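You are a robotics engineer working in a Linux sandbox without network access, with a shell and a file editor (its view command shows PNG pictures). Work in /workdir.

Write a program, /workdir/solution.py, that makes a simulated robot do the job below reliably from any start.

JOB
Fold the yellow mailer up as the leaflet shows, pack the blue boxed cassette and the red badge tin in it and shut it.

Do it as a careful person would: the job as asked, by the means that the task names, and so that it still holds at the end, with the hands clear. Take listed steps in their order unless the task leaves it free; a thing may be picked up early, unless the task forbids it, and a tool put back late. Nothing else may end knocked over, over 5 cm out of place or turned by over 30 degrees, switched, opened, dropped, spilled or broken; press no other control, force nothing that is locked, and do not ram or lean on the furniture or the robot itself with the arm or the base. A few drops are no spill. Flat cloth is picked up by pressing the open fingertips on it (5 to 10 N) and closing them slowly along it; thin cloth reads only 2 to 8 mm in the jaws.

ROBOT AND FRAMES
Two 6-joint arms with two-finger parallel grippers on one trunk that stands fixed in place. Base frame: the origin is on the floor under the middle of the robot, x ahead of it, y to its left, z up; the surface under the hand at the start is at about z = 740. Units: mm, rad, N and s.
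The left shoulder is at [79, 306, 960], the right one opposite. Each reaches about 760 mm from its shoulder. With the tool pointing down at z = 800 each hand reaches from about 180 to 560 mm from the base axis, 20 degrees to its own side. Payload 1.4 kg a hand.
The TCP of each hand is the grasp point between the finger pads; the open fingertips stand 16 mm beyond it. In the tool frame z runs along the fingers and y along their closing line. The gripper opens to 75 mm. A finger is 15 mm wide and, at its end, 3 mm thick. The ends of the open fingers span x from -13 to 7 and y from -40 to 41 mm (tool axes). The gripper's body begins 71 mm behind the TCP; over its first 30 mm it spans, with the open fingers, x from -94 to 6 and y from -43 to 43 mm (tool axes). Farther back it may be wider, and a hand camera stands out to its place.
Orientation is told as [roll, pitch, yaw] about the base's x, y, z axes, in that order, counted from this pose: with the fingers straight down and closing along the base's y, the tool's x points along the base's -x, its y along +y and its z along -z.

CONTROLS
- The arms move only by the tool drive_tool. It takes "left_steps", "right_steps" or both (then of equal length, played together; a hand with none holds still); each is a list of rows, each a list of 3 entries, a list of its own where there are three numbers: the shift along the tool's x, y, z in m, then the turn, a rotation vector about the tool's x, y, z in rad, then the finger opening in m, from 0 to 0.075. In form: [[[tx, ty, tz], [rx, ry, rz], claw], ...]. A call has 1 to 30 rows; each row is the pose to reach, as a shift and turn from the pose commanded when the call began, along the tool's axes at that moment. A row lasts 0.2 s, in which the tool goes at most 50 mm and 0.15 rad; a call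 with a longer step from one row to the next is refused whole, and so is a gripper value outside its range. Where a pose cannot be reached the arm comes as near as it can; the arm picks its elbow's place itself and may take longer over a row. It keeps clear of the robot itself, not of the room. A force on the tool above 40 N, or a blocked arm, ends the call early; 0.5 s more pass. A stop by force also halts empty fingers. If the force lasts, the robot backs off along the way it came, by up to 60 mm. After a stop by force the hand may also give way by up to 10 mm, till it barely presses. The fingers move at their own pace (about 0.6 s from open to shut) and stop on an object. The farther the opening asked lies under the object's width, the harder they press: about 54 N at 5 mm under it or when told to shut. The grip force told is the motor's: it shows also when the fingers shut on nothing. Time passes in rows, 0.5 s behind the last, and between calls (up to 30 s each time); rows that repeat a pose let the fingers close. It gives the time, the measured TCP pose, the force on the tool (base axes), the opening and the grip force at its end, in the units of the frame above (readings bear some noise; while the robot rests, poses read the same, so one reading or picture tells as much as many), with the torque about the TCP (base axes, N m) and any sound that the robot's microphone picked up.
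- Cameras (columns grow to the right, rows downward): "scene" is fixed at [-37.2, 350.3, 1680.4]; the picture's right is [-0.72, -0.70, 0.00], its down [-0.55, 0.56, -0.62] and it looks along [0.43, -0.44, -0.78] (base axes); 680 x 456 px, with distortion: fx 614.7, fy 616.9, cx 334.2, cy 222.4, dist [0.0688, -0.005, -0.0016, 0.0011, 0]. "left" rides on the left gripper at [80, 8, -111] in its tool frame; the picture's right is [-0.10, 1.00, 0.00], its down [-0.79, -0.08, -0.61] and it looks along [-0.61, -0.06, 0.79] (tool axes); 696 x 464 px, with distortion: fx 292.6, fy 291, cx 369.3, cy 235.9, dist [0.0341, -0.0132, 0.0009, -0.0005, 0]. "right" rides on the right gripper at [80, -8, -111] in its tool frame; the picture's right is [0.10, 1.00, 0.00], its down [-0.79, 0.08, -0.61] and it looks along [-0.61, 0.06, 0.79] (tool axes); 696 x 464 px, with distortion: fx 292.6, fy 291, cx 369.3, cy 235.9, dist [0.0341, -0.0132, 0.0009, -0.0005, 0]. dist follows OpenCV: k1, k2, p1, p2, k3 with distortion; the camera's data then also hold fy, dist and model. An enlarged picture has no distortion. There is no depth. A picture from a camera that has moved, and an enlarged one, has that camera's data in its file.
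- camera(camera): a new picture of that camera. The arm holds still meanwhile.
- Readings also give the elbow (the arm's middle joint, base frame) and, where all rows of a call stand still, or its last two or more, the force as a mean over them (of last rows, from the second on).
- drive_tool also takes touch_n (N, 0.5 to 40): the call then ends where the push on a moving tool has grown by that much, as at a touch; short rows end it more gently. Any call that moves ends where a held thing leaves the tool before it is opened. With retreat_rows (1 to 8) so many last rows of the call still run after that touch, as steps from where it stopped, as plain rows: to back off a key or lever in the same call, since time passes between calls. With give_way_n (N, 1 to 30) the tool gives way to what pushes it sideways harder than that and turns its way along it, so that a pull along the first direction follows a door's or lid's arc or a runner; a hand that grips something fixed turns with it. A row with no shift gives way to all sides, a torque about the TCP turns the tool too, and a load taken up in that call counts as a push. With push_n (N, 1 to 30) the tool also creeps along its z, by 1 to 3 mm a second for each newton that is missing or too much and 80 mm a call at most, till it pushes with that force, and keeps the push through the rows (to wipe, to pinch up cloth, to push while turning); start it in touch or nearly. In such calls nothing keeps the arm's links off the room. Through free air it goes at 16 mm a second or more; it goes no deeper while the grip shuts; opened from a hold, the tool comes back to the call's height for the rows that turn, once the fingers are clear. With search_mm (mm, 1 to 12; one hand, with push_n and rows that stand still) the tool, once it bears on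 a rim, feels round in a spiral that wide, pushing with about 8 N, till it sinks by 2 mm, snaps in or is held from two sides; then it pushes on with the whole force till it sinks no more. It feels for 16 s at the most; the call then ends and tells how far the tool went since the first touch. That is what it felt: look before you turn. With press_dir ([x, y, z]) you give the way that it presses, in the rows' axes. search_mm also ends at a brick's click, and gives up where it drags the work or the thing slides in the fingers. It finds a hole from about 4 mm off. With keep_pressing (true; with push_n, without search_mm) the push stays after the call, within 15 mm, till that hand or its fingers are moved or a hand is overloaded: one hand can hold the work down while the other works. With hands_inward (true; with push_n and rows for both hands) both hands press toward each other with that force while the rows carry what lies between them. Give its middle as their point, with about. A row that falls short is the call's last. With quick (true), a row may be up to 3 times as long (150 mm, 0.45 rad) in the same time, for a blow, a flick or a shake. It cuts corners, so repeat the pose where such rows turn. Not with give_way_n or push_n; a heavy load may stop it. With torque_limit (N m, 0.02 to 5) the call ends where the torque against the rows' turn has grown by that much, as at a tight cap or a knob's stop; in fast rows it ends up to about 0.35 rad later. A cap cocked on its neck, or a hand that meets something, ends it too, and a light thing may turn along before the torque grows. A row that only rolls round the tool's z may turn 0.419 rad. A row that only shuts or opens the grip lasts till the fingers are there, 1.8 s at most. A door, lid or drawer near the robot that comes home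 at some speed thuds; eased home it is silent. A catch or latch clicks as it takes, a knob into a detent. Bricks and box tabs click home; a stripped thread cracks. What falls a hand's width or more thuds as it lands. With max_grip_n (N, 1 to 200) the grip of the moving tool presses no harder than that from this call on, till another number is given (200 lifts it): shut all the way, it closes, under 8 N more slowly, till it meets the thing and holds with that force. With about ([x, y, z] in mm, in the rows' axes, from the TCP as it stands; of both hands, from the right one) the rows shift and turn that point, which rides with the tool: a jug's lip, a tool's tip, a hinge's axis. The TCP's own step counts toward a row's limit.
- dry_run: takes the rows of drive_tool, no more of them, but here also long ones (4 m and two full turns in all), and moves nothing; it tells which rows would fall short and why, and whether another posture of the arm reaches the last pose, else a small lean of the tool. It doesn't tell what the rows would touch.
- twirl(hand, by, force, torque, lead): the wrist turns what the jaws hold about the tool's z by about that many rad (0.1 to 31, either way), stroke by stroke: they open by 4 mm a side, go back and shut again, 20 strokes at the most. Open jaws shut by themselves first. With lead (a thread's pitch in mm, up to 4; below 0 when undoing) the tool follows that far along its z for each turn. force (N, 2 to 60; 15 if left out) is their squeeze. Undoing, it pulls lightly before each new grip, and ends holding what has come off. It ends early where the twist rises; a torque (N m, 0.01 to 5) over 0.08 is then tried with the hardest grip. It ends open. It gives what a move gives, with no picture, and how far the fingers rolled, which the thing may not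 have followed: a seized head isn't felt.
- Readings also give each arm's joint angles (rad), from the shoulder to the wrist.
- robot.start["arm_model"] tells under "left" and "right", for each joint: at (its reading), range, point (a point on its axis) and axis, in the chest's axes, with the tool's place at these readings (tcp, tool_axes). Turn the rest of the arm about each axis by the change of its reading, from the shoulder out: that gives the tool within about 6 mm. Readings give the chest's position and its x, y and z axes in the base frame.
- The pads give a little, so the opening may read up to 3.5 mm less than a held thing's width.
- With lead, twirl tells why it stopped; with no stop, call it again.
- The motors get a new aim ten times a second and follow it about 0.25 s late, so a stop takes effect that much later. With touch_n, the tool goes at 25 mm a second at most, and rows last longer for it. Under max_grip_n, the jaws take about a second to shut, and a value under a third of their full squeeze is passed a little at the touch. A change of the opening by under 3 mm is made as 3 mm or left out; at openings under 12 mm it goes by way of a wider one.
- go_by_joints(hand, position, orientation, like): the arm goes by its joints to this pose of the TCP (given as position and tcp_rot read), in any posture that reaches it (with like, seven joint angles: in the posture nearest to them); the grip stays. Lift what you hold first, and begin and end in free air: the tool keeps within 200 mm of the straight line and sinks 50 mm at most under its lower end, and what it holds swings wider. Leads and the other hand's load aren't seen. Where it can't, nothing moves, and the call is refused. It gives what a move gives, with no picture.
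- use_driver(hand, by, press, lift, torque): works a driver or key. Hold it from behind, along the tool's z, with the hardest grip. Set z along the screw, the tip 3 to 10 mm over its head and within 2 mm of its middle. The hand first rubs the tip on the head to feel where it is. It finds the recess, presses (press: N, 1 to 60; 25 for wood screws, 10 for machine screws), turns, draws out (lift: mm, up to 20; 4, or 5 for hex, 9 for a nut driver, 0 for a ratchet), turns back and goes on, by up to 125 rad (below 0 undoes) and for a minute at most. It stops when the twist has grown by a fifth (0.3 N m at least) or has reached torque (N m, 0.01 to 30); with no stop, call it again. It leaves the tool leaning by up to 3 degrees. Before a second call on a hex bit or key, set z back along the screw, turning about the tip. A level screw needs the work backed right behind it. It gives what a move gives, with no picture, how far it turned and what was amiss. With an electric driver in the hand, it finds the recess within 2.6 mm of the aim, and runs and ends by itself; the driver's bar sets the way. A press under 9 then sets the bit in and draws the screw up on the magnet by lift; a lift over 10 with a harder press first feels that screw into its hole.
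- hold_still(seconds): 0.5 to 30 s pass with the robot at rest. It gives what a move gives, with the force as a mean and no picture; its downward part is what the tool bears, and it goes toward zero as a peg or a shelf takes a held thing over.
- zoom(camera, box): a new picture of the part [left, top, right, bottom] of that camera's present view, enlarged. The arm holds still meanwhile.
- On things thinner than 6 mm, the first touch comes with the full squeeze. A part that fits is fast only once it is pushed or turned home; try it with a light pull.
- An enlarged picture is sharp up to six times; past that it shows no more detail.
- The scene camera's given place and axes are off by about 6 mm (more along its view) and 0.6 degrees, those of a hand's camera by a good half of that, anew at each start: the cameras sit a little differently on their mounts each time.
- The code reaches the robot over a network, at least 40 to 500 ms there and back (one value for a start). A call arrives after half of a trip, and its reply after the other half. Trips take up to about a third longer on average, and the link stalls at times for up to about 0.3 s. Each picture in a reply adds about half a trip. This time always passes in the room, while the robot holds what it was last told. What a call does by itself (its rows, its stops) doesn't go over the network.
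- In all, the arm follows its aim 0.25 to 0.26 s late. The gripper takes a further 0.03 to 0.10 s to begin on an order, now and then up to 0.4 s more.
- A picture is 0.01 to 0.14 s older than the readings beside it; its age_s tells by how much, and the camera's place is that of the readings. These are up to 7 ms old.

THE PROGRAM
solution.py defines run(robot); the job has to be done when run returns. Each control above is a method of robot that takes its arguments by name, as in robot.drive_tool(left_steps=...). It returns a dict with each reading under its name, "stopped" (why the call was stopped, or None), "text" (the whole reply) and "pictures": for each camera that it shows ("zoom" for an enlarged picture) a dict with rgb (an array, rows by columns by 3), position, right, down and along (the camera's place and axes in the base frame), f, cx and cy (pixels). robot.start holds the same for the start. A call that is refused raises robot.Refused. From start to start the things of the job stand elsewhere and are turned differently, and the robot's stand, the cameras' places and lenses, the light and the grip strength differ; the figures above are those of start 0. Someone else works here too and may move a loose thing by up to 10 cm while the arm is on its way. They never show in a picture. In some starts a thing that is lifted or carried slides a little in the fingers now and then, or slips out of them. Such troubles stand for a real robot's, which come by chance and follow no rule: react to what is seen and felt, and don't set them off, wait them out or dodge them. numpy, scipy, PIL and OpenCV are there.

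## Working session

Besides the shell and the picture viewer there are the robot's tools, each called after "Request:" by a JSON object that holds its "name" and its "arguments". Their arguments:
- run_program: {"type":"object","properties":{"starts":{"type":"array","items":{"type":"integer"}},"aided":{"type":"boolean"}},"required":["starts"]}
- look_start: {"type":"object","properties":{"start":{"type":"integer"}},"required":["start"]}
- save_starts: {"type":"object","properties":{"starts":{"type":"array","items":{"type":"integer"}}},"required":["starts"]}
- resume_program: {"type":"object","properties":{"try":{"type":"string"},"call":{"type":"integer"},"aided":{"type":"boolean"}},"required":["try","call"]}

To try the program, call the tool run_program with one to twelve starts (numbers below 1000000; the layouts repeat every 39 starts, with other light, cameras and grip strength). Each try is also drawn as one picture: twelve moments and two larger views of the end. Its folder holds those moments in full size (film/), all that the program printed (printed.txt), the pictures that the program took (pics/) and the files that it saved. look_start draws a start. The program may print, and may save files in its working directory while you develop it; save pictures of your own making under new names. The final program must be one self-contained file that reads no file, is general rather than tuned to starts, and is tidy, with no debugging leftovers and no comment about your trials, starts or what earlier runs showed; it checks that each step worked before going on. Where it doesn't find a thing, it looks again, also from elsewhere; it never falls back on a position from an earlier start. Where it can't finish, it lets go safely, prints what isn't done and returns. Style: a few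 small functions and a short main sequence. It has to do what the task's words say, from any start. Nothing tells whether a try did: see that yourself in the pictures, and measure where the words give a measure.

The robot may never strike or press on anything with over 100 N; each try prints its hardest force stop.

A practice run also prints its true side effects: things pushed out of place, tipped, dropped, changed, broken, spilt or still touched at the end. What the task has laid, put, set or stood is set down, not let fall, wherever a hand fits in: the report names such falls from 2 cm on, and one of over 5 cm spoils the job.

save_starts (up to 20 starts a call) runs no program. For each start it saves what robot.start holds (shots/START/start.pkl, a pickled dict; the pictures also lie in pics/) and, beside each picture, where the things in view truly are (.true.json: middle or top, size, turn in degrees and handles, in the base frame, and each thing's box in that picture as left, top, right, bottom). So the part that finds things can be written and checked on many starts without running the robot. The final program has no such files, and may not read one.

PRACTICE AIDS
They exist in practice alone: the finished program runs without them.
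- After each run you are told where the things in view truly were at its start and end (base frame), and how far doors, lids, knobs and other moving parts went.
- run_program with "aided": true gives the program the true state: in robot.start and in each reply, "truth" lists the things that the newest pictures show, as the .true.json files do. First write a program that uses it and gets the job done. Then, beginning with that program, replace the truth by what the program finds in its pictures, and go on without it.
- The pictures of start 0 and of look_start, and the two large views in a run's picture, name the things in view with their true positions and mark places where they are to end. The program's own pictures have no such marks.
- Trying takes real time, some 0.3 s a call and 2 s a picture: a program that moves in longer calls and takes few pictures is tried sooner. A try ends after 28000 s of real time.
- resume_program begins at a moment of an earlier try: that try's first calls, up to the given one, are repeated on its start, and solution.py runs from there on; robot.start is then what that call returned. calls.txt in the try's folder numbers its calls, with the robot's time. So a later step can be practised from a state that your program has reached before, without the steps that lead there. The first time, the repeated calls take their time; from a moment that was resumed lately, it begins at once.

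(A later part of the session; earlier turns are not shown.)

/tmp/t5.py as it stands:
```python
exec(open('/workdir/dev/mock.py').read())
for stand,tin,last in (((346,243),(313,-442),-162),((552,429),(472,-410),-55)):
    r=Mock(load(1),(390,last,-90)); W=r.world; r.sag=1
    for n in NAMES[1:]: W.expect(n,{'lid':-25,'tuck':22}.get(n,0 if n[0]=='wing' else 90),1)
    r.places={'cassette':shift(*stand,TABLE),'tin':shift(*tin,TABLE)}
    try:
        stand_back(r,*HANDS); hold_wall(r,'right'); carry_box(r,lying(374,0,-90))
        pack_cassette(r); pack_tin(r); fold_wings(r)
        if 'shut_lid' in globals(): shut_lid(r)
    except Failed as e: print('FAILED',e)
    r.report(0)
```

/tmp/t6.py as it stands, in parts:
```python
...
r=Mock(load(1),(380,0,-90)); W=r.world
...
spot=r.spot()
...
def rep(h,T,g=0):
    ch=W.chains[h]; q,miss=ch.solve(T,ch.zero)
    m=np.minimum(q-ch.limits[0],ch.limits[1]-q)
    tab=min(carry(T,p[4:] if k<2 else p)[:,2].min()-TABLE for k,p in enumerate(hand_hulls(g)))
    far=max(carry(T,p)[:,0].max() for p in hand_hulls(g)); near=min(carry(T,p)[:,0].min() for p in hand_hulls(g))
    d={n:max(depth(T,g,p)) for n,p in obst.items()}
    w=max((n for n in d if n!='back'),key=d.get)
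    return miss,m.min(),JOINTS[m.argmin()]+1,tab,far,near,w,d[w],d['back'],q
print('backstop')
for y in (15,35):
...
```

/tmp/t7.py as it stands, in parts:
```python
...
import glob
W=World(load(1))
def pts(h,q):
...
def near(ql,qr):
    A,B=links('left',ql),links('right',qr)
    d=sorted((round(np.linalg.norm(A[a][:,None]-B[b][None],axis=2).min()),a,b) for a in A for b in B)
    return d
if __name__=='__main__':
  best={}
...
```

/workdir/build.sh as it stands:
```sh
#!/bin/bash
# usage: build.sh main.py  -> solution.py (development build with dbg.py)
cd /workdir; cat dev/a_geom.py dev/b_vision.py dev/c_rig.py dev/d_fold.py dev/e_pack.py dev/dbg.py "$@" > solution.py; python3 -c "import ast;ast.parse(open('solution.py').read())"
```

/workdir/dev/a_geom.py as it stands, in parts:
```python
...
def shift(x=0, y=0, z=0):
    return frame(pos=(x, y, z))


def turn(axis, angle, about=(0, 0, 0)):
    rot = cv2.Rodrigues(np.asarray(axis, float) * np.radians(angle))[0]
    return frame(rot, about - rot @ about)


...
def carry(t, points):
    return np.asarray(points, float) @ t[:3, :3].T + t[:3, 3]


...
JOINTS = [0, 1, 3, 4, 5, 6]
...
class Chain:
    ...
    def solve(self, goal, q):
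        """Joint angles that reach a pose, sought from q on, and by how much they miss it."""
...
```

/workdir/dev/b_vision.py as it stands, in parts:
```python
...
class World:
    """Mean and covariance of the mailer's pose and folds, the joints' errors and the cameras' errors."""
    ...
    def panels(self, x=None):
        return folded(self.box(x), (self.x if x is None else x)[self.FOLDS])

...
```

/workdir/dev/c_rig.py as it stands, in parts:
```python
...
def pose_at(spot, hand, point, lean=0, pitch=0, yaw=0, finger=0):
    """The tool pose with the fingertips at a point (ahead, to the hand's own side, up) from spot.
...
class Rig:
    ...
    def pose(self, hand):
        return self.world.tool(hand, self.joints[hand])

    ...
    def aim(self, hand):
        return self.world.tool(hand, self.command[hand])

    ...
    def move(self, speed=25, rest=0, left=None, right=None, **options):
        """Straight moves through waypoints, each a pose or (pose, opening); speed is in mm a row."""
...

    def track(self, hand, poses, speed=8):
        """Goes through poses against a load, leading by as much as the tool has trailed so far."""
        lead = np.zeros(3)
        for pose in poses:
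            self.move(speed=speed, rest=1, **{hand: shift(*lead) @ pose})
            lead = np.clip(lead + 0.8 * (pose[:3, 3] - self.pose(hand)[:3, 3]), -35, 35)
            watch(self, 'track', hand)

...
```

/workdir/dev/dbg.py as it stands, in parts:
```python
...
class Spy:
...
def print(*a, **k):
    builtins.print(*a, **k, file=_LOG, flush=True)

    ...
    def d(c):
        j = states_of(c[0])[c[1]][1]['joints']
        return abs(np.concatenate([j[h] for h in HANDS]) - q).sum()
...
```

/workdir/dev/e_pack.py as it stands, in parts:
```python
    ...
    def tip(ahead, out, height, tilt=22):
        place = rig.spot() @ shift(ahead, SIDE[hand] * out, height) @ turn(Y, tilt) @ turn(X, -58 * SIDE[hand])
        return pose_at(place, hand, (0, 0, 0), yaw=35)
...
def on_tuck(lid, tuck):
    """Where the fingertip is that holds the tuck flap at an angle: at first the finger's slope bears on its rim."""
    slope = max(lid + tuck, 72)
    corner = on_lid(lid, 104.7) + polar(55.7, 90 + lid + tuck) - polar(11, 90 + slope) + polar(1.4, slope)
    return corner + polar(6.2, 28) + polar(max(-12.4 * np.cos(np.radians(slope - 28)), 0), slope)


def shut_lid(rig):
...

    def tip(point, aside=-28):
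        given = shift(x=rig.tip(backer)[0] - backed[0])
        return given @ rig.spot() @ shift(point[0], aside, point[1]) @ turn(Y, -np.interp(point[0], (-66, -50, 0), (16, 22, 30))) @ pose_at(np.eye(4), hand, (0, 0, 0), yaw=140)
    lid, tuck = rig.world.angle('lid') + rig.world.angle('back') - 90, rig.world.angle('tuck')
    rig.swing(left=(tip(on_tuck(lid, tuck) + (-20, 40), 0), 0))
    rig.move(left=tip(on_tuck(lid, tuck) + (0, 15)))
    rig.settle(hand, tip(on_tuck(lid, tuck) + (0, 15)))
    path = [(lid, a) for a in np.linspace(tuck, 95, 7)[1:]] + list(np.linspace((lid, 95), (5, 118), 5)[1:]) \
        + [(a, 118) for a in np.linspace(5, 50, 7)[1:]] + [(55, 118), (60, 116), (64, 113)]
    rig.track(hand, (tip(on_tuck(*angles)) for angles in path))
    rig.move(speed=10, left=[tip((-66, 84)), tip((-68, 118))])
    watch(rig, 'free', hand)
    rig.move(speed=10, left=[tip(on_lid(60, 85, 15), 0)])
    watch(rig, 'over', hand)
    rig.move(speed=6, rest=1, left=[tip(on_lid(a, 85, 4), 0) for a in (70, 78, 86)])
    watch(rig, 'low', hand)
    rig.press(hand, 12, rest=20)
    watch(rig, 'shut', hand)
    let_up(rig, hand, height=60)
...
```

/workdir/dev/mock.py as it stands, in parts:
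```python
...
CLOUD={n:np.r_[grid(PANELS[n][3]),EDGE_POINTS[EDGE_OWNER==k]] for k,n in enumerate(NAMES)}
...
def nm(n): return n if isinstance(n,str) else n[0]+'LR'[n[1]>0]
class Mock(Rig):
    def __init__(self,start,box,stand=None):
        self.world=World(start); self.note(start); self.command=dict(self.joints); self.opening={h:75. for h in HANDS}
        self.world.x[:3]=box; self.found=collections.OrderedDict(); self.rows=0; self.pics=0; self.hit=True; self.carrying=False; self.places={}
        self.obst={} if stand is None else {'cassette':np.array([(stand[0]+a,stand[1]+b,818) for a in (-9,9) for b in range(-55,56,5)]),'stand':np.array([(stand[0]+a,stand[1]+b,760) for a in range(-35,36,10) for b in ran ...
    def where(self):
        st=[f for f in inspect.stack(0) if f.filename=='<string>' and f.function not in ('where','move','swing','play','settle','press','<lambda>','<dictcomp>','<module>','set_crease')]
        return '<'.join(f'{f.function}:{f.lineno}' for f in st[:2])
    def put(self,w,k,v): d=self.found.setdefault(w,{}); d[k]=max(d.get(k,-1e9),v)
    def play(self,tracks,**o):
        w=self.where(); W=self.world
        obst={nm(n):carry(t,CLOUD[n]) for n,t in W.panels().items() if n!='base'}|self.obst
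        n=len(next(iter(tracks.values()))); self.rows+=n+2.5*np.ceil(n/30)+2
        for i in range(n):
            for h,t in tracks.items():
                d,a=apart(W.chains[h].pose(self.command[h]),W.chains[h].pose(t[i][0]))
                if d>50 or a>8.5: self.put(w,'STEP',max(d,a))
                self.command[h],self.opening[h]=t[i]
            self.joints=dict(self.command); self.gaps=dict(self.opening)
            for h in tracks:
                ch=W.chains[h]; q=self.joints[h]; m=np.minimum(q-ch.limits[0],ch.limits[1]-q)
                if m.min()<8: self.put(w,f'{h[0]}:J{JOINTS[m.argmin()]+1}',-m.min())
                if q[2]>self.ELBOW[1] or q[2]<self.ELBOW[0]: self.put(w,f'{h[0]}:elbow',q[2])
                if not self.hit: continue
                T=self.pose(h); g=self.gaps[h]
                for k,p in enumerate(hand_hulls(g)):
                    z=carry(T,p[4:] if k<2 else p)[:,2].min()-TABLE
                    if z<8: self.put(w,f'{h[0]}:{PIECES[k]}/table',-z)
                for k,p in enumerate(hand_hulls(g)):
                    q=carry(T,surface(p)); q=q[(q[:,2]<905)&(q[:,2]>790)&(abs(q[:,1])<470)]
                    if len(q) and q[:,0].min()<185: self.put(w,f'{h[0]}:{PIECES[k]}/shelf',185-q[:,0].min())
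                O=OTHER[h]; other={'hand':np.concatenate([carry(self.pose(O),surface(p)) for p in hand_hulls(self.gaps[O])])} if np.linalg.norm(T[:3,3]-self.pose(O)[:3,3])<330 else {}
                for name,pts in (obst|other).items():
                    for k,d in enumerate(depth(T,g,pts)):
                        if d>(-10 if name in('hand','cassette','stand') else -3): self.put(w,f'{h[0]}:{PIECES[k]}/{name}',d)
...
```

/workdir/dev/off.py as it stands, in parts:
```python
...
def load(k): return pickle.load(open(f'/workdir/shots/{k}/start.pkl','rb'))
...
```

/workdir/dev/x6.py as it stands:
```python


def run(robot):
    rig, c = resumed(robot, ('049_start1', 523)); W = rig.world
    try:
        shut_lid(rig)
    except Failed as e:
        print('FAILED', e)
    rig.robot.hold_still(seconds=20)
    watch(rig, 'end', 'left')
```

```bash
cd /workdir && cat > /tmp/t8.py <<'E'
s=open('/tmp/t6.py').read().split("print('backstop')")[0].replace('-32','-28')
exec(s)
W0=W
exec(open('/tmp/t7.py').read().split("if __name__")[0].split('W=World(load(1))')[1])
import itertools
for by in (0,-40):
  W.x[1]=by; spot=r.spot(); obst={nm(n):carry(t,CLOUD[n]) for n,t in W.panels().items() if n!='base'}
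  for out,bt,bl in ((33,22,58),(20,28,62)):
    T=pose_at(spot@shift(59,-out,24)@turn(Y,bt)@turn(X,bl),'right',(0,0,0),yaw=35); o=rep('right',T); qr=o[-1]
    print('back',by,out,np.round(o[:6]),o[6],np.round(o[7]))
    for aside,lean,tilt,yaw in itertools.product((-10,5),(0,10,20),(32,42),(120,135)):
        s=''; ok=True; q=W.chains['left'].zero
        for p,t in (((125,228),tilt),((80,195),tilt),((20,160),tilt),((-30,125),30),((-55,80),22)):
            T=spot@shift(p[0],aside,p[1])@turn(Y,-t)@turn(X,-lean)@pose_at(np.eye(4),'left',(0,0,0),yaw=yaw)
            ch=W.chains['left']; q,miss=ch.solve(T,q); m=np.minimum(q-ch.limits[0],ch.limits[1]-q)
            ok&=miss<.1 and m.min()>6
            s+=f' | J{JOINTS[m.argmin()]+1} {m.min():.0f} {near(q,qr)[0][0]}'
        if ok: print('  ',aside,lean,tilt,yaw,s)
E
python3 /tmp/t8.py
```

```text
back 0 33 [  0.  28.   6.  24. 575. 360.] lid -1.0
   -10 0 32 120  | J5 29 158 | J5 40 149 | J5 48 146 | J5 52 162 | J5 53 171
   -10 0 32 135  | J7 25 164 | J7 29 154 | J7 36 155 | J7 43 171 | J7 45 180
   -10 0 42 120  | J7 38 154 | J7 43 146 | J7 50 155 | J5 52 162 | J5 53 171
   -10 0 42 135  | J7 23 160 | J7 28 152 | J7 36 165 | J7 43 171 | J7 45 180
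   -10 10 32 120  | J7 35 178 | J7 39 175 | J7 45 181 | J7 52 194 | J7 55 201
   -10 10 32 135  | J7 20 183 | J7 24 183 | J7 31 189 | J7 37 203 | J7 40 209
   -10 10 42 120  | J7 33 174 | J7 37 177 | J7 43 189 | J7 52 194 | J7 55 201
   -10 10 42 135  | J7 18 180 | J7 22 185 | J7 29 198 | J7 37 203 | J7 40 209
   -10 20 32 120  | J7 32 197 | J7 35 195 | J7 41 211 | J7 47 226 | J4 50 224
   -10 20 32 135  | J7 17 201 | J7 20 202 | J7 26 221 | J7 32 236 | J7 36 231
   -10 20 42 120  | J7 29 193 | J7 32 197 | J7 38 219 | J7 47 226 | J4 50 224
   -10 20 42 135  | J7 14 199 | J7 17 205 | J7 23 229 | J7 32 236 | J7 36 231
   5 0 32 120  | J5 32 172 | J5 42 164 | J7 50 161 | J5 54 176 | J5 55 186
   5 0 32 135  | J7 24 178 | J7 28 169 | J7 35 170 | J7 42 186 | J7 44 194
   5 0 42 120  | J7 37 169 | J7 42 161 | J7 49 169 | J5 54 176 | J5 55 186
   5 0 42 135  | J7 22 174 | J7 27 167 | J7 34 179 | J7 42 186 | J7 44 194
   5 10 32 120  | J7 34 192 | J7 38 190 | J7 44 196 | J7 50 208 | J7 54 214
   5 10 32 135  | J7 19 197 | J7 23 198 | J7 29 204 | J7 36 217 | J7 39 224
   5 10 42 120  | J7 32 188 | J7 36 192 | J7 42 204 | J7 50 208 | J7 54 214
   5 10 42 135  | J7 17 194 | J7 21 200 | J7 27 213 | J7 36 217 | J7 39 224
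   5 20 32 120  | J7 31 211 | J7 34 209 | J7 40 226 | J7 46 241 | J4 47 235
   5 20 32 135  | J7 16 216 | J7 19 217 | J7 25 235 | J7 31 250 | J7 35 241
   5 20 42 120  | J7 28 208 | J7 31 211 | J7 37 233 | J7 46 241 | J4 47 235
   5 20 42 135  | J7 13 213 | J7 16 219 | J7 22 243 | J7 31 250 | J7 35 241
back 0 20 [  0.  23.   6.  16. 580. 363.] wingR 2.0
   -10 0 32 120  | J5 29 161 | J5 40 151 | J5 48 145 | J5 52 157 | J5 53 165
   -10 0 32 135  | J7 25 165 | J7 29 156 | J7 36 153 | J7 43 166 | J7 45 174
   -10 0 42 120  | J7 38 156 | J7 43 146 | J7 50 152 | J5 52 157 | J5 53 165
   -10 0 42 135  | J7 23 161 | J7 28 152 | J7 36 161 | J7 43 166 | J7 45 174
   -10 10 32 120  | J7 35 180 | J7 39 174 | J7 45 180 | J7 52 190 | J7 55 195
   -10 10 32 135  | J7 20 184 | J7 24 182 | J7 31 188 | J7 37 199 | J7 40 204
   -10 10 42 120  | J7 33 175 | J7 37 175 | J7 43 186 | J7 52 190 | J7 55 195
   -10 10 42 135  | J7 18 180 | J7 22 183 | J7 29 195 | J7 37 199 | J7 40 204
   -10 20 32 120  | J7 32 198 | J7 35 194 | J7 41 208 | J7 47 223 | J4 50 219
   -10 20 32 135  | J7 17 202 | J7 20 201 | J7 26 217 | J7 32 232 | J7 36 225
   -10 20 42 120  | J7 29 194 | J7 32 195 | J7 38 215 | J7 47 223 | J4 50 219
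   -10 20 42 135  | J7 14 199 | J7 17 202 | J7 23 224 | J7 32 232 | J7 36 225
   5 0 32 120  | J5 32 174 | J5 42 165 | J7 50 160 | J5 54 171 | J5 55 179
   5 0 32 135  | J7 24 179 | J7 28 171 | J7 35 168 | J7 42 181 | J7 44 188
   5 0 42 120  | J7 37 170 | J7 42 162 | J7 49 166 | J5 54 171 | J5 55 179
   5 0 42 135  | J7 22 175 | J7 27 167 | J7 34 175 | J7 42 181 | J7 44 188
   5 10 32 120  | J7 34 194 | J7 38 189 | J7 44 195 | J7 50 205 | J7 54 209
   5 10 32 135  | J7 19 198 | J7 23 196 | J7 29 203 | J7 36 213 | J7 39 219
   5 10 42 120  | J7 32 189 | J7 36 190 | J7 42 201 | J7 50 205 | J7 54 209
   5 10 42 135  | J7 17 194 | J7 21 198 | J7 27 210 | J7 36 213 | J7 39 219
   5 20 32 120  | J7 31 212 | J7 34 208 | J7 40 222 | J7 46 238 | J4 47 229
   5 20 32 135  | J7 16 217 | J7 19 215 | J7 25 231 | J7 31 245 | J7 35 235
   5 20 42 120  | J7 28 208 | J7 31 209 | J7 37 228 | J7 46 238 | J4 47 229
   5 20 42 135  | J7 13 213 | J7 16 217 | J7 22 238 | J7 31 245 | J7 35 235
back -40 33 [  0.  28.   6.  24. 575. 360.] lid -1.0
   -10 0 32 120  | J5 16 149 | J5 32 134 | J5 42 130 | J5 46 140 | J5 47 149
   -10 0 42 120  | J5 39 143 | J7 46 129 | J6 52 137 | J5 46 140 | J5 47 149
   -10 0 42 135  | J7 26 148 | J7 31 136 | J7 39 146 | J7 46 149 | J7 48 157
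   -10 10 32 120  | J5 37 169 | J7 42 165 | J7 48 164 | J7 54 172 | J7 58 178
   -10 10 32 135  | J7 24 174 | J7 27 172 | J7 34 173 | J7 40 181 | J7 43 186
   -10 10 42 120  | J7 36 165 | J7 40 165 | J7 46 171 | J7 54 172 | J7 58 178
   -10 10 42 135  | J7 21 171 | J7 25 172 | J7 31 180 | J7 40 181 | J7 43 186
   -10 20 32 120  | J7 35 188 | J7 38 185 | J7 44 198 | J7 50 207 | J7 54 211
   -10 20 32 135  | J7 20 193 | J7 23 193 | J7 29 207 | J7 35 215 | J7 39 220
   -10 20 42 120  | J7 32 185 | J7 35 188 | J7 41 206 | J7 50 207 | J7 54 211
   -10 20 42 135  | J7 17 190 | J7 20 196 | J7 26 215 | J7 35 215 | J7 39 220
   5 0 32 120  | J5 22 164 | J5 35 149 | J5 44 145 | J5 48 155 | J5 49 163
   5 0 32 135  | J5 27 168 | J7 31 153 | J7 38 154 | J7 45 163 | J7 47 171
   5 0 42 120  | J7 40 158 | J7 45 145 | J6 52 152 | J5 48 155 | J5 49 163
   5 0 42 135  | J7 25 162 | J7 30 151 | J7 38 161 | J7 45 163 | J7 47 171
   5 10 32 120  | J7 37 183 | J7 41 180 | J7 47 180 | J7 53 187 | J7 57 193
   5 10 32 135  | J7 22 188 | J7 26 187 | J7 33 188 | J7 39 196 | J7 42 201
   5 10 42 120  | J7 35 180 | J7 39 180 | J7 45 187 | J7 53 187 | J7 57 193
   5 10 42 135  | J7 20 186 | J7 24 187 | J7 30 195 | J7 39 196 | J7 42 201
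   5 20 32 120  | J7 34 202 | J7 37 200 | J7 43 213 | J7 49 222 | J7 53 226
   5 20 32 135  | J7 19 207 | J7 22 208 | J7 28 222 | J7 34 230 | J7 38 234
   5 20 42 120  | J7 31 199 | J7 34 202 | J7 40 221 | J7 49 222 | J7 53 226
   5 20 42 135  | J7 16 205 | J7 19 210 | J7 25 230 | J7 34 230 | J7 38 234
back -40 20 [  0.  23.   6.  16. 580. 363.] wingR 2.0
   -10 0 32 120  | J5 16 151 | J5 32 136 | J5 42 127 | J5 46 135 | J5 47 142
   -10 0 42 120  | J5 39 145 | J7 46 130 | J6 52 133 | J5 46 135 | J5 47 142
   -10 0 42 135  | J7 26 150 | J7 31 136 | J7 39 141 | J7 46 144 | J7 48 150
   -10 10 32 120  | J5 37 170 | J7 42 164 | J7 48 163 | J7 54 169 | J7 58 172
   -10 10 32 135  | J7 24 174 | J7 27 171 | J7 34 170 | J7 40 177 | J7 43 181
   -10 10 42 120  | J7 36 165 | J7 40 164 | J7 46 168 | J7 54 169 | J7 58 172
   -10 10 42 135  | J7 21 170 | J7 25 171 | J7 31 176 | J7 40 177 | J7 43 181
   -10 20 32 120  | J7 35 189 | J7 38 184 | J7 44 195 | J7 50 204 | J7 54 206
   -10 20 32 135  | J7 20 193 | J7 23 191 | J7 29 204 | J7 35 212 | J7 39 214
   -10 20 42 120  | J7 32 184 | J7 35 185 | J7 41 202 | J7 50 204 | J7 54 206
   -10 20 42 135  | J7 17 189 | J7 20 192 | J7 26 211 | J7 35 212 | J7 39 214
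   5 0 32 120  | J5 22 165 | J5 35 151 | J5 44 143 | J5 48 150 | J5 49 157
   5 0 32 135  | J5 27 170 | J7 31 155 | J7 38 151 | J7 45 159 | J7 47 165
   5 0 42 120  | J7 40 160 | J7 45 145 | J6 52 148 | J5 48 150 | J5 49 157
   5 0 42 135  | J7 25 164 | J7 30 151 | J7 38 156 | J7 45 159 | J7 47 165
   5 10 32 120  | J7 37 184 | J7 41 179 | J7 47 178 | J7 53 184 | J7 57 187
   5 10 32 135  | J7 22 189 | J7 26 186 | J7 33 186 | J7 39 192 | J7 42 196
   5 10 42 120  | J7 35 180 | J7 39 179 | J7 45 183 | J7 53 184 | J7 57 187
   5 10 42 135  | J7 20 185 | J7 24 186 | J7 30 191 | J7 39 192 | J7 42 196
   5 20 32 120  | J7 34 203 | J7 37 198 | J7 43 210 | J7 49 219 | J7 53 221
   5 20 32 135  | J7 19 207 | J7 22 205 | J7 28 219 | J7 34 227 | J7 38 229
   5 20 42 120  | J7 31 199 | J7 34 199 | J7 40 217 | J7 49 219 | J7 53 221
   5 20 42 135  | J7 16 204 | J7 19 207 | J7 25 226 | J7 34 227 | J7 38 229
```

```bash
cd /workdir && python3 - <<'E'
s=open('dev/e_pack.py').read()
s=s.replace("""        return given @ rig.spot() @ shift(point[0], aside, point[1]) @ turn(Y, -np.interp(point[0], (-66, -50, 0), (16, 22, 30))) @ pose_at(np.eye(4), hand, (0, 0, 0), yaw=140)""",
"""        tilt = turn(Y, -np.interp(point[0], (-66, -50, 0), (16, 24, 34))) @ turn(X, -14)
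        return pose_at(given @ rig.spot() @ shift(point[0], aside, point[1]) @ tilt, hand, (0, 0, 0), yaw=128)""").replace("aside=-28","aside=-18")
open('dev/e_pack.py','w').write(s)
s=open('dev/mock.py').read()
s=s.replace("            for h in tracks:\n                ch=W.chains[h]; q=self.joints[h]","            if i%3==0:\n                for d,a,b in arms_near(W,self.joints):\n                    if d<(150 if 'fore' in (a,b) else 125): self.put(w,f'ARMS {a}-{b}',d)\n            for h in tracks:\n                ch=W.chains[h]; q=self.joints[h]")
s=s.replace("class Mock(Rig):","""def arms_near(W,js):
    def links(h):
        ch=W.chains[h]; L=ch.links(js[h]); P=[carry(t,p) for t,p in zip(L,ch.points)]; T=L[-1]@ch.tool
        return {'fore':np.linspace(P[2],P[3],8),'hand':np.r_[np.linspace(P[3],P[4],3),np.linspace(P[4],carry(T,(-44,0,-90)),4)]}
    A,B=links('left'),links('right')
    return [(np.linalg.norm(A[a][:,None]-B[b][None],axis=2).min(),a,b) for a in A for b in B]
class Mock(Rig):""").replace("d[k]=max(d.get(k,-1e9),v)","d[k]=min(d.get(k,1e9),v) if k[:4]=='ARMS' else max(d.get(k,-1e9),v)")
open('dev/mock.py','w').write(s)
E
python3 /tmp/t5.py | grep -E "back_up|shut|track|FAIL|ARMS"; ./build.sh dev/x_common.py dev/x6.py
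```

```text
twist_wing:142<fold_wings:179 l:finger/wingL=7 ARMS hand-hand=116 r:finger/wingR=7
back_up:192<shut_lid:211 r:finger/back=0
track:126<shut_lid:225 l:finger/tuck=2
twist_wing:142<fold_wings:179 l:finger/wingL=7 ARMS hand-hand=116 r:finger/wingR=7
back_up:192<shut_lid:211 r:finger/back=0
track:126<shut_lid:225 l:finger/tuck=2
```

Request:
{"name": "resume_program", "arguments": {"try": "049_start1", "call": 523, "aided": true}}

```text
start 1: the program ran to its end; ended at 1097 s after 65 calls; force stops 0; side effects: none; picture: runs/051_start1/film.png
truly, at the start (base frame, mm): yellow mailer middle [380.0, -99.0, 741.0], turned -87.0 degrees; blue boxed cassette middle [346.0, 243.0, 783.0], turned -89.0 degrees; yellow mailer inside top [384.0, -98.0, 743.0], turned -87.0 degrees; red badge tin middle [313.0, -359.0, 749.0], turned 164.0 degrees; yellow mailer left front ear middle [290.0, 0.0, 741.0], turned to -0.0 degrees (shut 90.0, open 0.0); yellow mailer left wall top middle [371.0, 49.0, 741.0], turned to 0.0 degrees (shut 90.0, open 0.0); yellow mailer left inner wall middle [369.0, 82.0, 741.0], turned to 0.0 degrees (shut 90.0, open 0.0); yellow mailer left outer wall middle [373.0, 15.0, 741.0], turned to -0.0 degrees (shut 90.0, open 0.0); yellow mailer right front ear middle [303.0, -207.0, 741.0], turned to -0.0 degrees (shut 90.0, open 0.0); yellow mailer right outer wall middle [387.0, -213.0, 741.0], turned to -0.0 degrees (shut 90.0, open 0.0); yellow mailer right wall top middle [389.0, -246.0, 741.0], turned to 0.0 degrees (shut 90.0, open 0.0); yellow mailer front wall middle [296.0, -104.0, 741.0], turned to 0.0 degrees (shut 90.0, open 0.0); yellow mailer right inner wall middle [391.0, -280.0, 741.0],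 turned to 0.0 degrees (shut 90.0, open 0.0); yellow mailer left back ear middle [456.0, 10.0, 741.0], turned to 0.0 degrees (shut 90.0, open 0.0); yellow mailer right back ear middle [469.0, -197.0, 741.0], turned to 0.0 degrees (shut 90.0, open 0.0); cassette stand middle [346.0, 243.0, 750.0], turned -89.0 degrees
truly, at the end (base frame, mm): yellow mailer middle [412.0, 19.0, 741.0], turned -94.0 degrees; blue boxed cassette middle [430.0, 29.0, 751.0], turned -94.0 degrees; yellow mailer inside top [416.0, 19.0, 743.0], turned -94.0 degrees; red badge tin middle [419.0, 21.0, 769.0], turned -160.0 degrees; yellow mailer left lid wing middle [440.0, 93.0, 850.0], turned to 80.8 degrees (shut 90.0, open 0.0); yellow mailer left wall top middle [417.0, 99.0, 803.0], turned to 86.7 degrees (shut 90.0, open 0.0); yellow mailer left outer wall middle [418.0, 103.0, 772.0], turned to 89.5 degrees (shut 90.0, open 0.0); yellow mailer tuck flap middle [423.0, 19.0, 917.0], turned to 55.2 degrees (shut 90.0, open 0.0); yellow mailer left inner wall middle [417.0, 96.0, 773.0], turned to 92.6 degrees (shut 90.0, open 0.0); cassette stand middle [348.0, 243.0, 750.0], turned -88.0 degrees; yellow mailer right lid wing middle [430.0, -50.0, 850.0], turned to 100.6 degrees (shut 90.0, open 0.0); yellow mailer left back ear middle [448.0, 97.0, 771.0], turned to 89.5 degrees (shut 90.0, open 0.0); yellow mailer right wall top middle [406.0, -61.0, 803.0], turned to 90.1 degrees (shut 90.0, open 0.0); yellow mailer lid middle [457.0, 16.0, 854.0], turned to 10.8 degrees (shut 90.0, open 0.0); yellow mailer right outer wall middle [406.0, -64.0, 772.0], turned to 89.5 degrees (shut 90.0, open 0.0); yellow mailer front wall middle [358.0, 23.0, 772.0], turned to 90.4 degrees (shut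 90.0, open 0.0)
truly, parts that move: yellow mailer left front ear turns from 90 (shut) to 0 (open) degrees: -0 at the start, -0 to 89.5 on the way, 89.5 at the end; yellow mailer left wall top turns from 90 (shut) to 0 (open) degrees: 0 at the start, 0 to 87.3 on the way, 86.7 at the end; yellow mailer left inner wall turns from 90 (shut) to 0 (open) degrees: 0 at the start, 0 to 92.9 on the way, 92.6 at the end; yellow mailer left outer wall turns from 90 (shut) to 0 (open) degrees: -0 at the start, -0 to 89.6 on the way, 89.5 at the end; yellow mailer right front ear turns from 90 (shut) to 0 (open) degrees: -0 at the start, -0 to 89.5 on the way, 89.5 at the end; yellow mailer right outer wall turns from 90 (shut) to 0 (open) degrees: -0 at the start, -0 to 89.6 on the way, 89.5 at the end; yellow mailer right wall top turns from 90 (shut) to 0 (open) degrees: 0 at the start, 0 to 90.1 on the way, 90.1 at the end; yellow mailer front wall turns from 90 (shut) to 0 (open) degrees: 0 at the start, 0 to 91.3 on the way, 90.4 at the end
```

```bash
cd /workdir && ./lg | cut -c1-260 | sed "s/('blue.*//"
```

```text
runs/051_start1
resumed ('049_start1', 523) 0.4013495221715324
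[525] fit1 r found [242 325] box [379.2  -2.3 -88.3] err [-7.8  8.7  1.7] tilt 0 lid -26/-27 wingR 99/101 outerR 90/90 topR 90/90 innerR 90/89 front earL 90/90 back earL 90/90 wingL 88/88 outerL 90/90 topL 87/87 innerL 91/93
[530] fit2 l found [231 328] box [377.4  -5.9 -88.5] err [-8.6  5.1  1.5] tilt 0 front 89/90 back 89/90 lid -27/-27 back earR 90/90 wingR 98/101 outerR 90/90 topR 90/90 innerR 90/89 back earL 90/90 wingL 88/88 outerL 90/90 innerL 91/93
[535] track l tips [114. -17. 212. 114. -17. 212.] aim-pose [-3. -1. -2.] F [ 7. -5.  2.] gap 0.0 lid=-28 tuck=27 wingR=101 wingL=88 [('yell', [386.0, -11.0, 741.0], -90.0, 0), 
[537] track l tips [104. -18. 211. 104. -18. 211.] aim-pose [-6. -0. -5.] F [ 7. -5.  3.] gap 0.0 lid=-28 tuck=37 wingR=101 wingL=88 [('yell', [386.0, -11.0, 741.0], -90.0, 0), 
[539] track l tips [ 93. -19. 206.  93. -19. 206.] aim-pose [-8.  0. -8.] F [ 6. -4.  5.] gap 0.0 lid=-29 tuck=52 wingR=101 wingL=88 [('yell', [386.0, -11.0, 741.0], -90.0, 0), 
[541] track l tips [ 81. -19. 196.  81. -19. 196.] aim-pose [-8.  1. -8.] F [ 5. -4.  5.] gap 0.0 lid=-31 tuck=72 wingR=101 wingL=88 [('yell', [386.0, -11.0, 742.0], -90.0, 0), 
[543] track l tips [ 70. -18. 184.  70. -18. 184.] aim-pose [-5.  1. -6.] F [ 5. -5.  1.] gap 0.0 lid=-28 tuck=87 wingR=101 wingL=88 [('yell', [386.0, -11.0, 741.0], -90.0, 0), 
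[545] track l tips [ 67. -18. 177.  67. -18. 177.] aim-pose [-6.  1. -7.] F [ 2. -3.  5.] gap 0.0 lid=-25 tuck=93 wingR=101 wingL=88 [('yell', [386.0, -11.0, 741.0], -90.0, 0), 
[547] track l tips [ 50. -18. 169.  50. -18. 169.] aim-pose [-6.  1. -5.] F [ 4. -4.  4.] gap 0.0 lid=-17 tuck=106 wingR=101 wingL=88 [('yell', [386.0, -11.0, 741.0], -90.0, 0), 
[549] track l tips [ 34. -18. 163.  34. -18. 163.] aim-pose [-5.  2. -5.] F [ 2. -1.  3.] gap 0.0 lid=-9 tuck=111 wingR=101 wingL=88 [('yell', [386.0, -11.0, 741.0], -90.0, 0), 
[551] track l tips [ 24. -19. 157.  24. -19. 157.] aim-pose [-6.  2. -7.] F [ 2. -4.  3.] gap 0.0 lid=-2 tuck=116 wingR=101 wingL=88 [('yell', [386.0, -11.0, 741.0], -90.0, 0), 
[553] track l tips [ 16. -18. 153.  16. -18. 153.] aim-pose [-10.   3. -14.] F [ 0. -0.  7.] gap 0.0 lid=3 tuck=116 wingR=101 wingL=88 [('yell', [386.0, -11.0, 742.0], -90.0, 0), 
[555] track l tips [ -2. -18. 139.  -2. -18. 139.] aim-pose [ -7.   2. -11.] F [-3.  1.  7.] gap 0.0 lid=27 tuck=116 wingR=101 wingL=88 [('yell', [387.0, -11.0, 748.0], -90.0, 6), 
[557] track l tips [ -8. -18. 134.  -8. -18. 134.] aim-pose [ -8.   2. -12.] F [-2.  0.  8.] gap 0.0 lid=32 tuck=116 wingR=101 wingL=88 [('yell', [387.0, -11.0, 748.0], -90.0, 7), 
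[559] track l tips [-22. -20. 121. -22. -20. 121.] aim-pose [-4.  5. -8.] F [-2.  0.  5.] gap 0.0 lid=37 tuck=116 wingR=101 wingL=88 [('yell', [392.0, -13.0, 741.0], -88.0, 0), 
[561] track l tips [-27. -19. 110. -27. -19. 110.] aim-pose [-2.  5. -6.] F [-3. -1.  6.] gap 0.0 lid=38 tuck=116 wingR=101 wingL=88 [('yell', [393.0, -13.0, 741.0], -89.0, 0), 
[563] track l tips [-32. -17. 101. -32. -17. 101.] aim-pose [-1.  3. -5.] F [-2.  1.  4.] gap 0.0 lid=37 tuck=116 wingR=101 wingL=88 [('yell', [393.0, -12.0, 741.0], -89.0, 0), 
[565] track l tips [-37. -15.  87. -37. -15.  87.] aim-pose [-0. -0. -3.] F [-1.  2.  2.] gap 0.0 lid=14 tuck=69 wingR=101 wingL=88 [('yell', [391.0, -12.0, 741.0], -90.0, 0), 
[567] track l tips [-40. -16.  80. -40. -16.  80.] aim-pose [-1. -2. -2.] F [0. 1. 2.] gap 0.0 lid=14 tuck=69 wingR=101 wingL=88 [('yell', [391.0, -12.0, 741.0], -90.0, 0), 
[569] track l tips [-44. -17.  71. -44. -17.  71.] aim-pose [-0. -3. -1.] F [ 2. -3.  0.] gap 0.0 lid=14 tuck=69 wingR=101 [('yell', [391.0, -12.0, 741.0], -90.0, 0), 
[571] track l tips [-46. -17.  66. -46. -17.  66.] aim-pose [-1. -3. -2.] F [0. 0. 4.] gap 0.0 lid=14 tuck=69 wingR=101 [('yell', [391.0, -12.0, 741.0], -90.0, 0), 
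[573] free l tips [-64. -20. 117. -64. -20. 117.] aim-pose [-2.  2.  1.] F [ 0. -1. -3.] gap 0.0 lid=14 tuck=69 wingR=101 wingL=88 [('yell', [391.0, -12.0, 741.0], -90.0, 0), 
[575] over l tips [-14.   2. 114. -14.   2. 114.] aim-pose [ 4. -2.  2.] F [ 0. -3.  2.] gap 0.0 lid=14 tuck=69 wingR=101 wingL=88 [('yell', [391.0, -12.0, 741.0], -90.0, 0), 
[577] low l tips [-27.   2.  73. -27.   2.  73.] aim-pose [-0. -2. -2.] F [-1.  0.  4.] gap 0.0 lid=14 tuck=69 wingR=101 wingL=88 [('yell', [391.0, -12.0, 741.0], -90.0, 0), 
[579] shut l tips [-16.  -0.  44. -16.  -0.  44.] aim-pose [-12.   0.  26.] F [ 0. -0.  8.] gap 0.0 lid=14 wingL=88 [('yell', [392.0, -17.0, 741.0], -89.0, 0), 
[582] up l tips [-27.   0.  90. -27.   0.  90.] aim-pose [ 0. -0.  1.] F [-0.  0. -0.] gap 0.0 lid=14 tuck=69 wingR=101 wingL=88 [('yell', [391.0, -17.0, 741.0], -89.0, 0), 
[586] fit4 lr found [365 603] box [403.9  29.8 -93.1] err [-8.1 10.8  0.9] tilt 0 front 89/90 lid 87/11! tuck 83/55! wingR 98/101 outerR 90/90 topR 91/90 back earL 90/90 wingL 88/81! outerL 90/90 topL 87/87 innerL 91/93
[588] end l tips [-70. 112. 174. -72. 177. 138.] aim-pose [-3. -4.  4.] F [ 1. -0. -4.] gap 74.9 lid=11 tuck=55 wingR=101 wingL=81 [('yell', [412.0, 19.0, 741.0], -94.0, 0), 
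```

```bash
cd /workdir && python3 - <<'E'
s=open('dev/e_pack.py').read()
a=s.index("    path = [(lid, a)"); b=s.index("    rig.move(speed=10, left=[tip((-66, 84))")
s=s[:a]+'''    path = [*np.linspace((lid, tuck), (lid, 95), 7)[1:], *np.linspace((lid, 95), (-8, 115), 4)[1:]]
    rig.track(hand, (tip(on_tuck(*angles)) for angles in path))
    lead = rig.aim(hand)[:3, 3] - rig.pose(hand)[:3, 3]
    rig.move(speed=10, rest=1, right=shift(z=28) @ rig.aim(backer))
    backed = rig.tip(backer)
    path = [*np.linspace((-8, 115), (22, 130), 5)[1:], *np.linspace((22, 130), (64, 130), 8)[1:], (70, 125)]
    rig.track(hand, (tip(on_tuck(*angles)) for angles in path), lead)
'''+s[b:]
s=s.replace("[tip((-66, 84)), tip((-68, 118))]","[tip((-60, 82)), tip((-68, 118))]")
open('dev/e_pack.py','w').write(s)
s=open('dev/c_rig.py').read()
s=s.replace("def track(self, hand, poses, speed=8):","def track(self, hand, poses, lead=np.zeros(3), speed=8):").replace("        lead = np.zeros(3)\n","").replace("-35, 35)","-22, 22)")
open('dev/c_rig.py','w').write(s)
E
python3 /tmp/t5.py | grep -E "back_up|shut|track|FAIL"; ./build.sh dev/x_common.py dev/x6.py
```

```text
back_up:192<shut_lid:211 r:finger/back=0
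track:125<shut_lid:224 l:finger/tuck=2
shut_lid:226 r:finger/back=1 r:finger/lid=5 r:body/lid=1 r:finger/wingR=6 r:body/wingR=0
track:125<shut_lid:229 l:finger/front=3
shut_lid:230 l:finger/front=1
back_up:192<shut_lid:211 r:finger/back=0
track:125<shut_lid:224 l:finger/tuck=2
shut_lid:226 r:finger/back=1 r:finger/lid=5 r:body/lid=1 r:finger/wingR=6 r:body/wingR=0
track:125<shut_lid:229 l:finger/front=3
shut_lid:230 l:finger/front=1
```

Request:
{"name": "resume_program", "arguments": {"try": "049_start1", "call": 523, "aided": true}}

```text
start 1: the program ran to its end; ended at 1102 s after 70 calls; force stops 0; side effects: none; picture: runs/052_start1/film.png
truly, at the start (base frame, mm): yellow mailer middle [380.0, -99.0, 741.0], turned -87.0 degrees; blue boxed cassette middle [346.0, 243.0, 783.0], turned -89.0 degrees; yellow mailer inside top [384.0, -98.0, 743.0], turned -87.0 degrees; red badge tin middle [313.0, -359.0, 749.0], turned 164.0 degrees; yellow mailer left front ear middle [290.0, 0.0, 741.0], turned to -0.0 degrees (shut 90.0, open 0.0); yellow mailer left wall top middle [371.0, 49.0, 741.0], turned to 0.0 degrees (shut 90.0, open 0.0); yellow mailer left inner wall middle [369.0, 82.0, 741.0], turned to 0.0 degrees (shut 90.0, open 0.0); yellow mailer left outer wall middle [373.0, 15.0, 741.0], turned to -0.0 degrees (shut 90.0, open 0.0); yellow mailer right front ear middle [303.0, -207.0, 741.0], turned to -0.0 degrees (shut 90.0, open 0.0); yellow mailer right outer wall middle [387.0, -213.0, 741.0], turned to -0.0 degrees (shut 90.0, open 0.0); yellow mailer right wall top middle [389.0, -246.0, 741.0], turned to 0.0 degrees (shut 90.0, open 0.0); yellow mailer front wall middle [296.0, -104.0, 741.0], turned to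 0.0 degrees (shut 90.0, open 0.0); yellow mailer right inner wall middle [391.0, -280.0, 741.0], turned to 0.0 degrees (shut 90.0, open 0.0); yellow mailer left back ear middle [456.0, 10.0, 741.0], turned to 0.0 degrees (shut 90.0, open 0.0); yellow mailer right back ear middle [469.0, -197.0, 741.0], turned to 0.0 degrees (shut 90.0, open 0.0); cassette stand middle [346.0, 243.0, 750.0], turned -89.0 degrees
truly, at the end (base frame, mm): yellow mailer middle [438.0, 11.0, 741.0], turned -118.0 degrees; blue boxed cassette middle [458.0, 11.0, 751.0], turned -118.0 degrees; yellow mailer inside top [441.0, 9.0, 743.0], turned -118.0 degrees; red badge tin middle [462.0, -3.0, 769.0], turned 179.0 degrees; yellow mailer right lid wing middle [419.0, -56.0, 844.0], turned to 100.6 degrees (shut 90.0, open 0.0); yellow mailer tuck flap middle [428.0, 16.0, 901.0], turned to 66.7 degrees (shut 90.0, open 0.0); cassette stand middle [348.0, 243.0, 750.0], turned -88.0 degrees; yellow mailer left lid wing middle [484.0, 68.0, 843.0], turned to 88.5 degrees (shut 90.0, open 0.0); yellow mailer right wall top middle [400.0, -60.0, 803.0], turned to 90.1 degrees (shut 90.0, open 0.0); yellow mailer left wall top middle [475.0, 82.0, 803.0], turned to 86.6 degrees (shut 90.0, open 0.0); yellow mailer left front ear middle [449.0, 96.0, 770.0], turned to 89.5 degrees (shut 90.0, open 0.0); yellow mailer front wall middle [390.0, 36.0, 772.0], turned to 90.6 degrees (shut 90.0, open 0.0); yellow mailer right outer wall middle [399.0, -63.0, 772.0], turned to 89.5 degrees (shut 90.0, open 0.0); yellow mailer right inner wall middle [402.0, -57.0, 773.0], turned to 89.2 degrees (shut 90.0, open 0.0); yellow mailer left outer wall middle [477.0, 85.0, 772.0], turned to 89.6 degrees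 (shut 90.0, open 0.0); yellow mailer left inner wall middle [473.0, 78.0, 773.0], turned to 92.7 degrees (shut 90.0, open 0.0)
truly, parts that move: yellow mailer left front ear turns from 90 (shut) to 0 (open) degrees: -0 at the start, -0 to 89.5 on the way, 89.5 at the end; yellow mailer left wall top turns from 90 (shut) to 0 (open) degrees: 0 at the start, 0 to 87.3 on the way, 86.6 at the end; yellow mailer left inner wall turns from 90 (shut) to 0 (open) degrees: 0 at the start, 0 to 92.9 on the way, 92.7 at the end; yellow mailer left outer wall turns from 90 (shut) to 0 (open) degrees: -0 at the start, -0 to 89.6 on the way, 89.6 at the end; yellow mailer right front ear turns from 90 (shut) to 0 (open) degrees: -0 at the start, -0 to 89.5 on the way, 89.5 at the end; yellow mailer right outer wall turns from 90 (shut) to 0 (open) degrees: -0 at the start, -0 to 89.5 on the way, 89.5 at the end; yellow mailer right wall top turns from 90 (shut) to 0 (open) degrees: 0 at the start, 0 to 90.1 on the way, 90.1 at the end; yellow mailer front wall turns from 90 (shut) to 0 (open) degrees: 0 at the start, 0 to 91.3 on the way, 90.6 at the end
```

```bash
cd /workdir && ./lg | cut -c1-260 | sed "s/('blue.*//" | tail -24
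```

```text
[543] track l tips [ 71. -18. 184.  71. -18. 184.] aim-pose [-6.  1. -6.] F [ 5. -6.  2.] gap 0.0 lid=-29 tuck=88 wingR=101 wingL=88 [('yell', [386.0, -11.0, 741.0], -90.0, 0), 
[545] track l tips [ 69. -18. 177.  69. -18. 177.] aim-pose [-7.  1. -7.] F [-0.  1.  2.] gap 0.0 lid=-25 tuck=92 wingR=101 wingL=88 [('yell', [386.0, -11.0, 741.0], -90.0, 0), 
[547] track l tips [ 53. -18. 169.  53. -18. 169.] aim-pose [-6.  2. -5.] F [ 6. -5.  1.] gap 0.0 lid=-18 tuck=107 wingR=101 wingL=88 [('yell', [386.0, -11.0, 741.0], -90.0, 0), 
[549] track l tips [ 42. -18. 163.  42. -18. 163.] aim-pose [-6.  2. -5.] F [ 5. -5.  3.] gap 0.0 lid=-12 tuck=113 wingR=101 wingL=88 [('yell', [386.0, -11.0, 741.0], -90.0, 0), 
[551] track l tips [ 33. -19. 160.  33. -19. 160.] aim-pose [-7.  3. -9.] F [ 4. -4.  4.] gap 0.0 lid=-8 tuck=116 wingR=101 wingL=88 [('yell', [386.0, -11.0, 741.0], -90.0, 0), 
[554] track l tips [ 26. -19. 156.  26. -19. 156.] aim-pose [-13.   4. -16.] F [ 2. -3.  8.] gap 0.0 lid=-3 tuck=116 wingR=101 wingL=88 [('yell', [386.0, -11.0, 742.0], -90.0, 0), 
[556] track l tips [ 11. -18. 146.  11. -18. 146.] aim-pose [-12.   3. -18.] F [-3.  0.  9.] gap 0.0 lid=21 tuck=116 wingR=101 wingL=88 [('yell', [387.0, -11.0, 749.0], -90.0, 8), 
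[558] track l tips [ -1. -18. 133.  -1. -18. 133.] aim-pose [ -8.   3. -14.] F [-5.  2. 10.] gap 0.0 lid=39 tuck=116 wingR=101 wingL=88 [('yell', [388.0, -11.0, 753.0], -90.0, 13), 
[560] track l tips [ -6. -17. 121.  -6. -17. 121.] aim-pose [ -5.   2. -10.] F [-8.  4. 10.] gap 0.0 lid=53 tuck=116 wingR=101 wingL=88 [('yell', [389.0, -11.0, 757.0], -90.0, 17), 
[562] track l tips [-11. -14. 110. -11. -14. 110.] aim-pose [ 2. -2. -3.] F [-9.  7.  7.] gap 0.0 lid=54 tuck=116 wingR=101 wingL=88 [('yell', [394.0, -9.0, 755.0], -93.0, 14), 
[564] track l tips [-14. -14. 106. -14. -14. 106.] aim-pose [ 4. -5. -0.] F [-8.  8.  6.] gap 0.0 lid=55 tuck=116 wingR=101 wingL=88 [('yell', [394.0, -9.0, 754.0], -93.0, 14), 
[566] track l tips [-17. -15. 100. -17. -15. 100.] aim-pose [ 4. -7.  1.] F [-9.  9.  4.] gap 0.0 lid=54 tuck=116 wingR=101 wingL=88 [('yell', [394.0, -9.0, 754.0], -93.0, 13), 
[568] track l tips [-19. -21.  92. -19. -21.  92.] aim-pose [ 2. -3.  1.] F [-3.  7.  2.] gap 0.0 lid=22 tuck=80 wingR=101 wingL=88 [('yell', [396.0, -9.0, 741.0], -93.0, 0), 
[570] track l tips [-27. -20.  85. -27. -20.  85.] aim-pose [-0. -1. -1.] F [ 0. -2.  2.] gap 0.0 lid=22 tuck=69 wingR=101 wingL=88 [('yell', [395.0, -9.0, 741.0], -94.0, 0), 
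[572] track l tips [-33. -18.  74. -33. -18.  74.] aim-pose [-0. -2. -1.] F [-1.  3.  2.] gap 0.0 lid=22 tuck=69 wingR=101 wingL=88 [('yell', [394.0, -9.0, 741.0], -94.0, 0), 
[574] track l tips [-34. -18.  64. -34. -18.  64.] aim-pose [-1. -2. -2.] F [1. 2. 2.] gap 0.0 lid=22 tuck=69 wingR=101 wingL=88 [('yell', [394.0, -9.0, 741.0], -94.0, 0), 
[576] track l tips [-33. -19.  59. -33. -19.  59.] aim-pose [-5. -0. -7.] F [-2.  3. 10.] gap 0.0 lid=22 tuck=69 wingR=101 wingL=88 [('yell', [394.0, -9.0, 741.0], -94.0, 0), 
[578] free l tips [-63. -20. 117. -63. -20. 117.] aim-pose [-3.  2.  1.] F [ 1.  0. -3.] gap 0.0 lid=22 tuck=69 wingR=101 wingL=88 [('yell', [393.0, -9.0, 741.0], -94.0, 0), 
[580] over l tips [-17.   2. 113. -17.   2. 113.] aim-pose [ 5. -2.  4.] F [ 0. -3.  0.] gap 0.0 lid=19 tuck=69 wingR=101 wingL=88 [('yell', [393.0, -9.0, 742.0], -94.0, 0), 
[582] low l tips [-29.   2.  72. -29.   2.  72.] aim-pose [-0. -2. -2.] F [-1.  2.  3.] gap 0.0 lid=22 tuck=69 wingR=101 wingL=88 [('yell', [393.0, -9.0, 741.0], -94.0, 0), 
[584] shut l tips [-19.  -3.  52. -19.  -3.  52.] aim-pose [-11.   3.  19.] F [-3.  3. 15.] gap 0.0 lid=22 tuck=69 wingR=101 wingL=88 [('yell', [393.0, -9.0, 741.0], -94.0, 0), 
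[587] up l tips [-29.  -1.  97. -29.  -1.  97.] aim-pose [-0. -0.  0.] F [ 0.  0. -1.] gap 0.0 lid=22 tuck=69 wingR=101 wingL=88 [('yell', [392.0, -9.0, 741.0], -95.0, 0), 
[591] fit4 lr found 0 box [377.   -5.7 -88.7] err [-61.  -16.7  29.3] tilt 0 OVERRIDE front 89/91 tuck 90/67! wingR 97/101 outerR 90/90 topR 90/90 innerR 90/89 front earL 90/90 wingL 88/88 outerL 90/90 topL 87/87 innerL 91/93
[593] end l tips [-149.   71.  175. -178.  130.  139.] aim-pose [-2. -4.  3.] F [ 3. -0. -2.] gap 74.9 tuck=67 wingR=101 wingL=88 [('yell', [438.0, 11.0, 741.0], -118.0, 0), 
```

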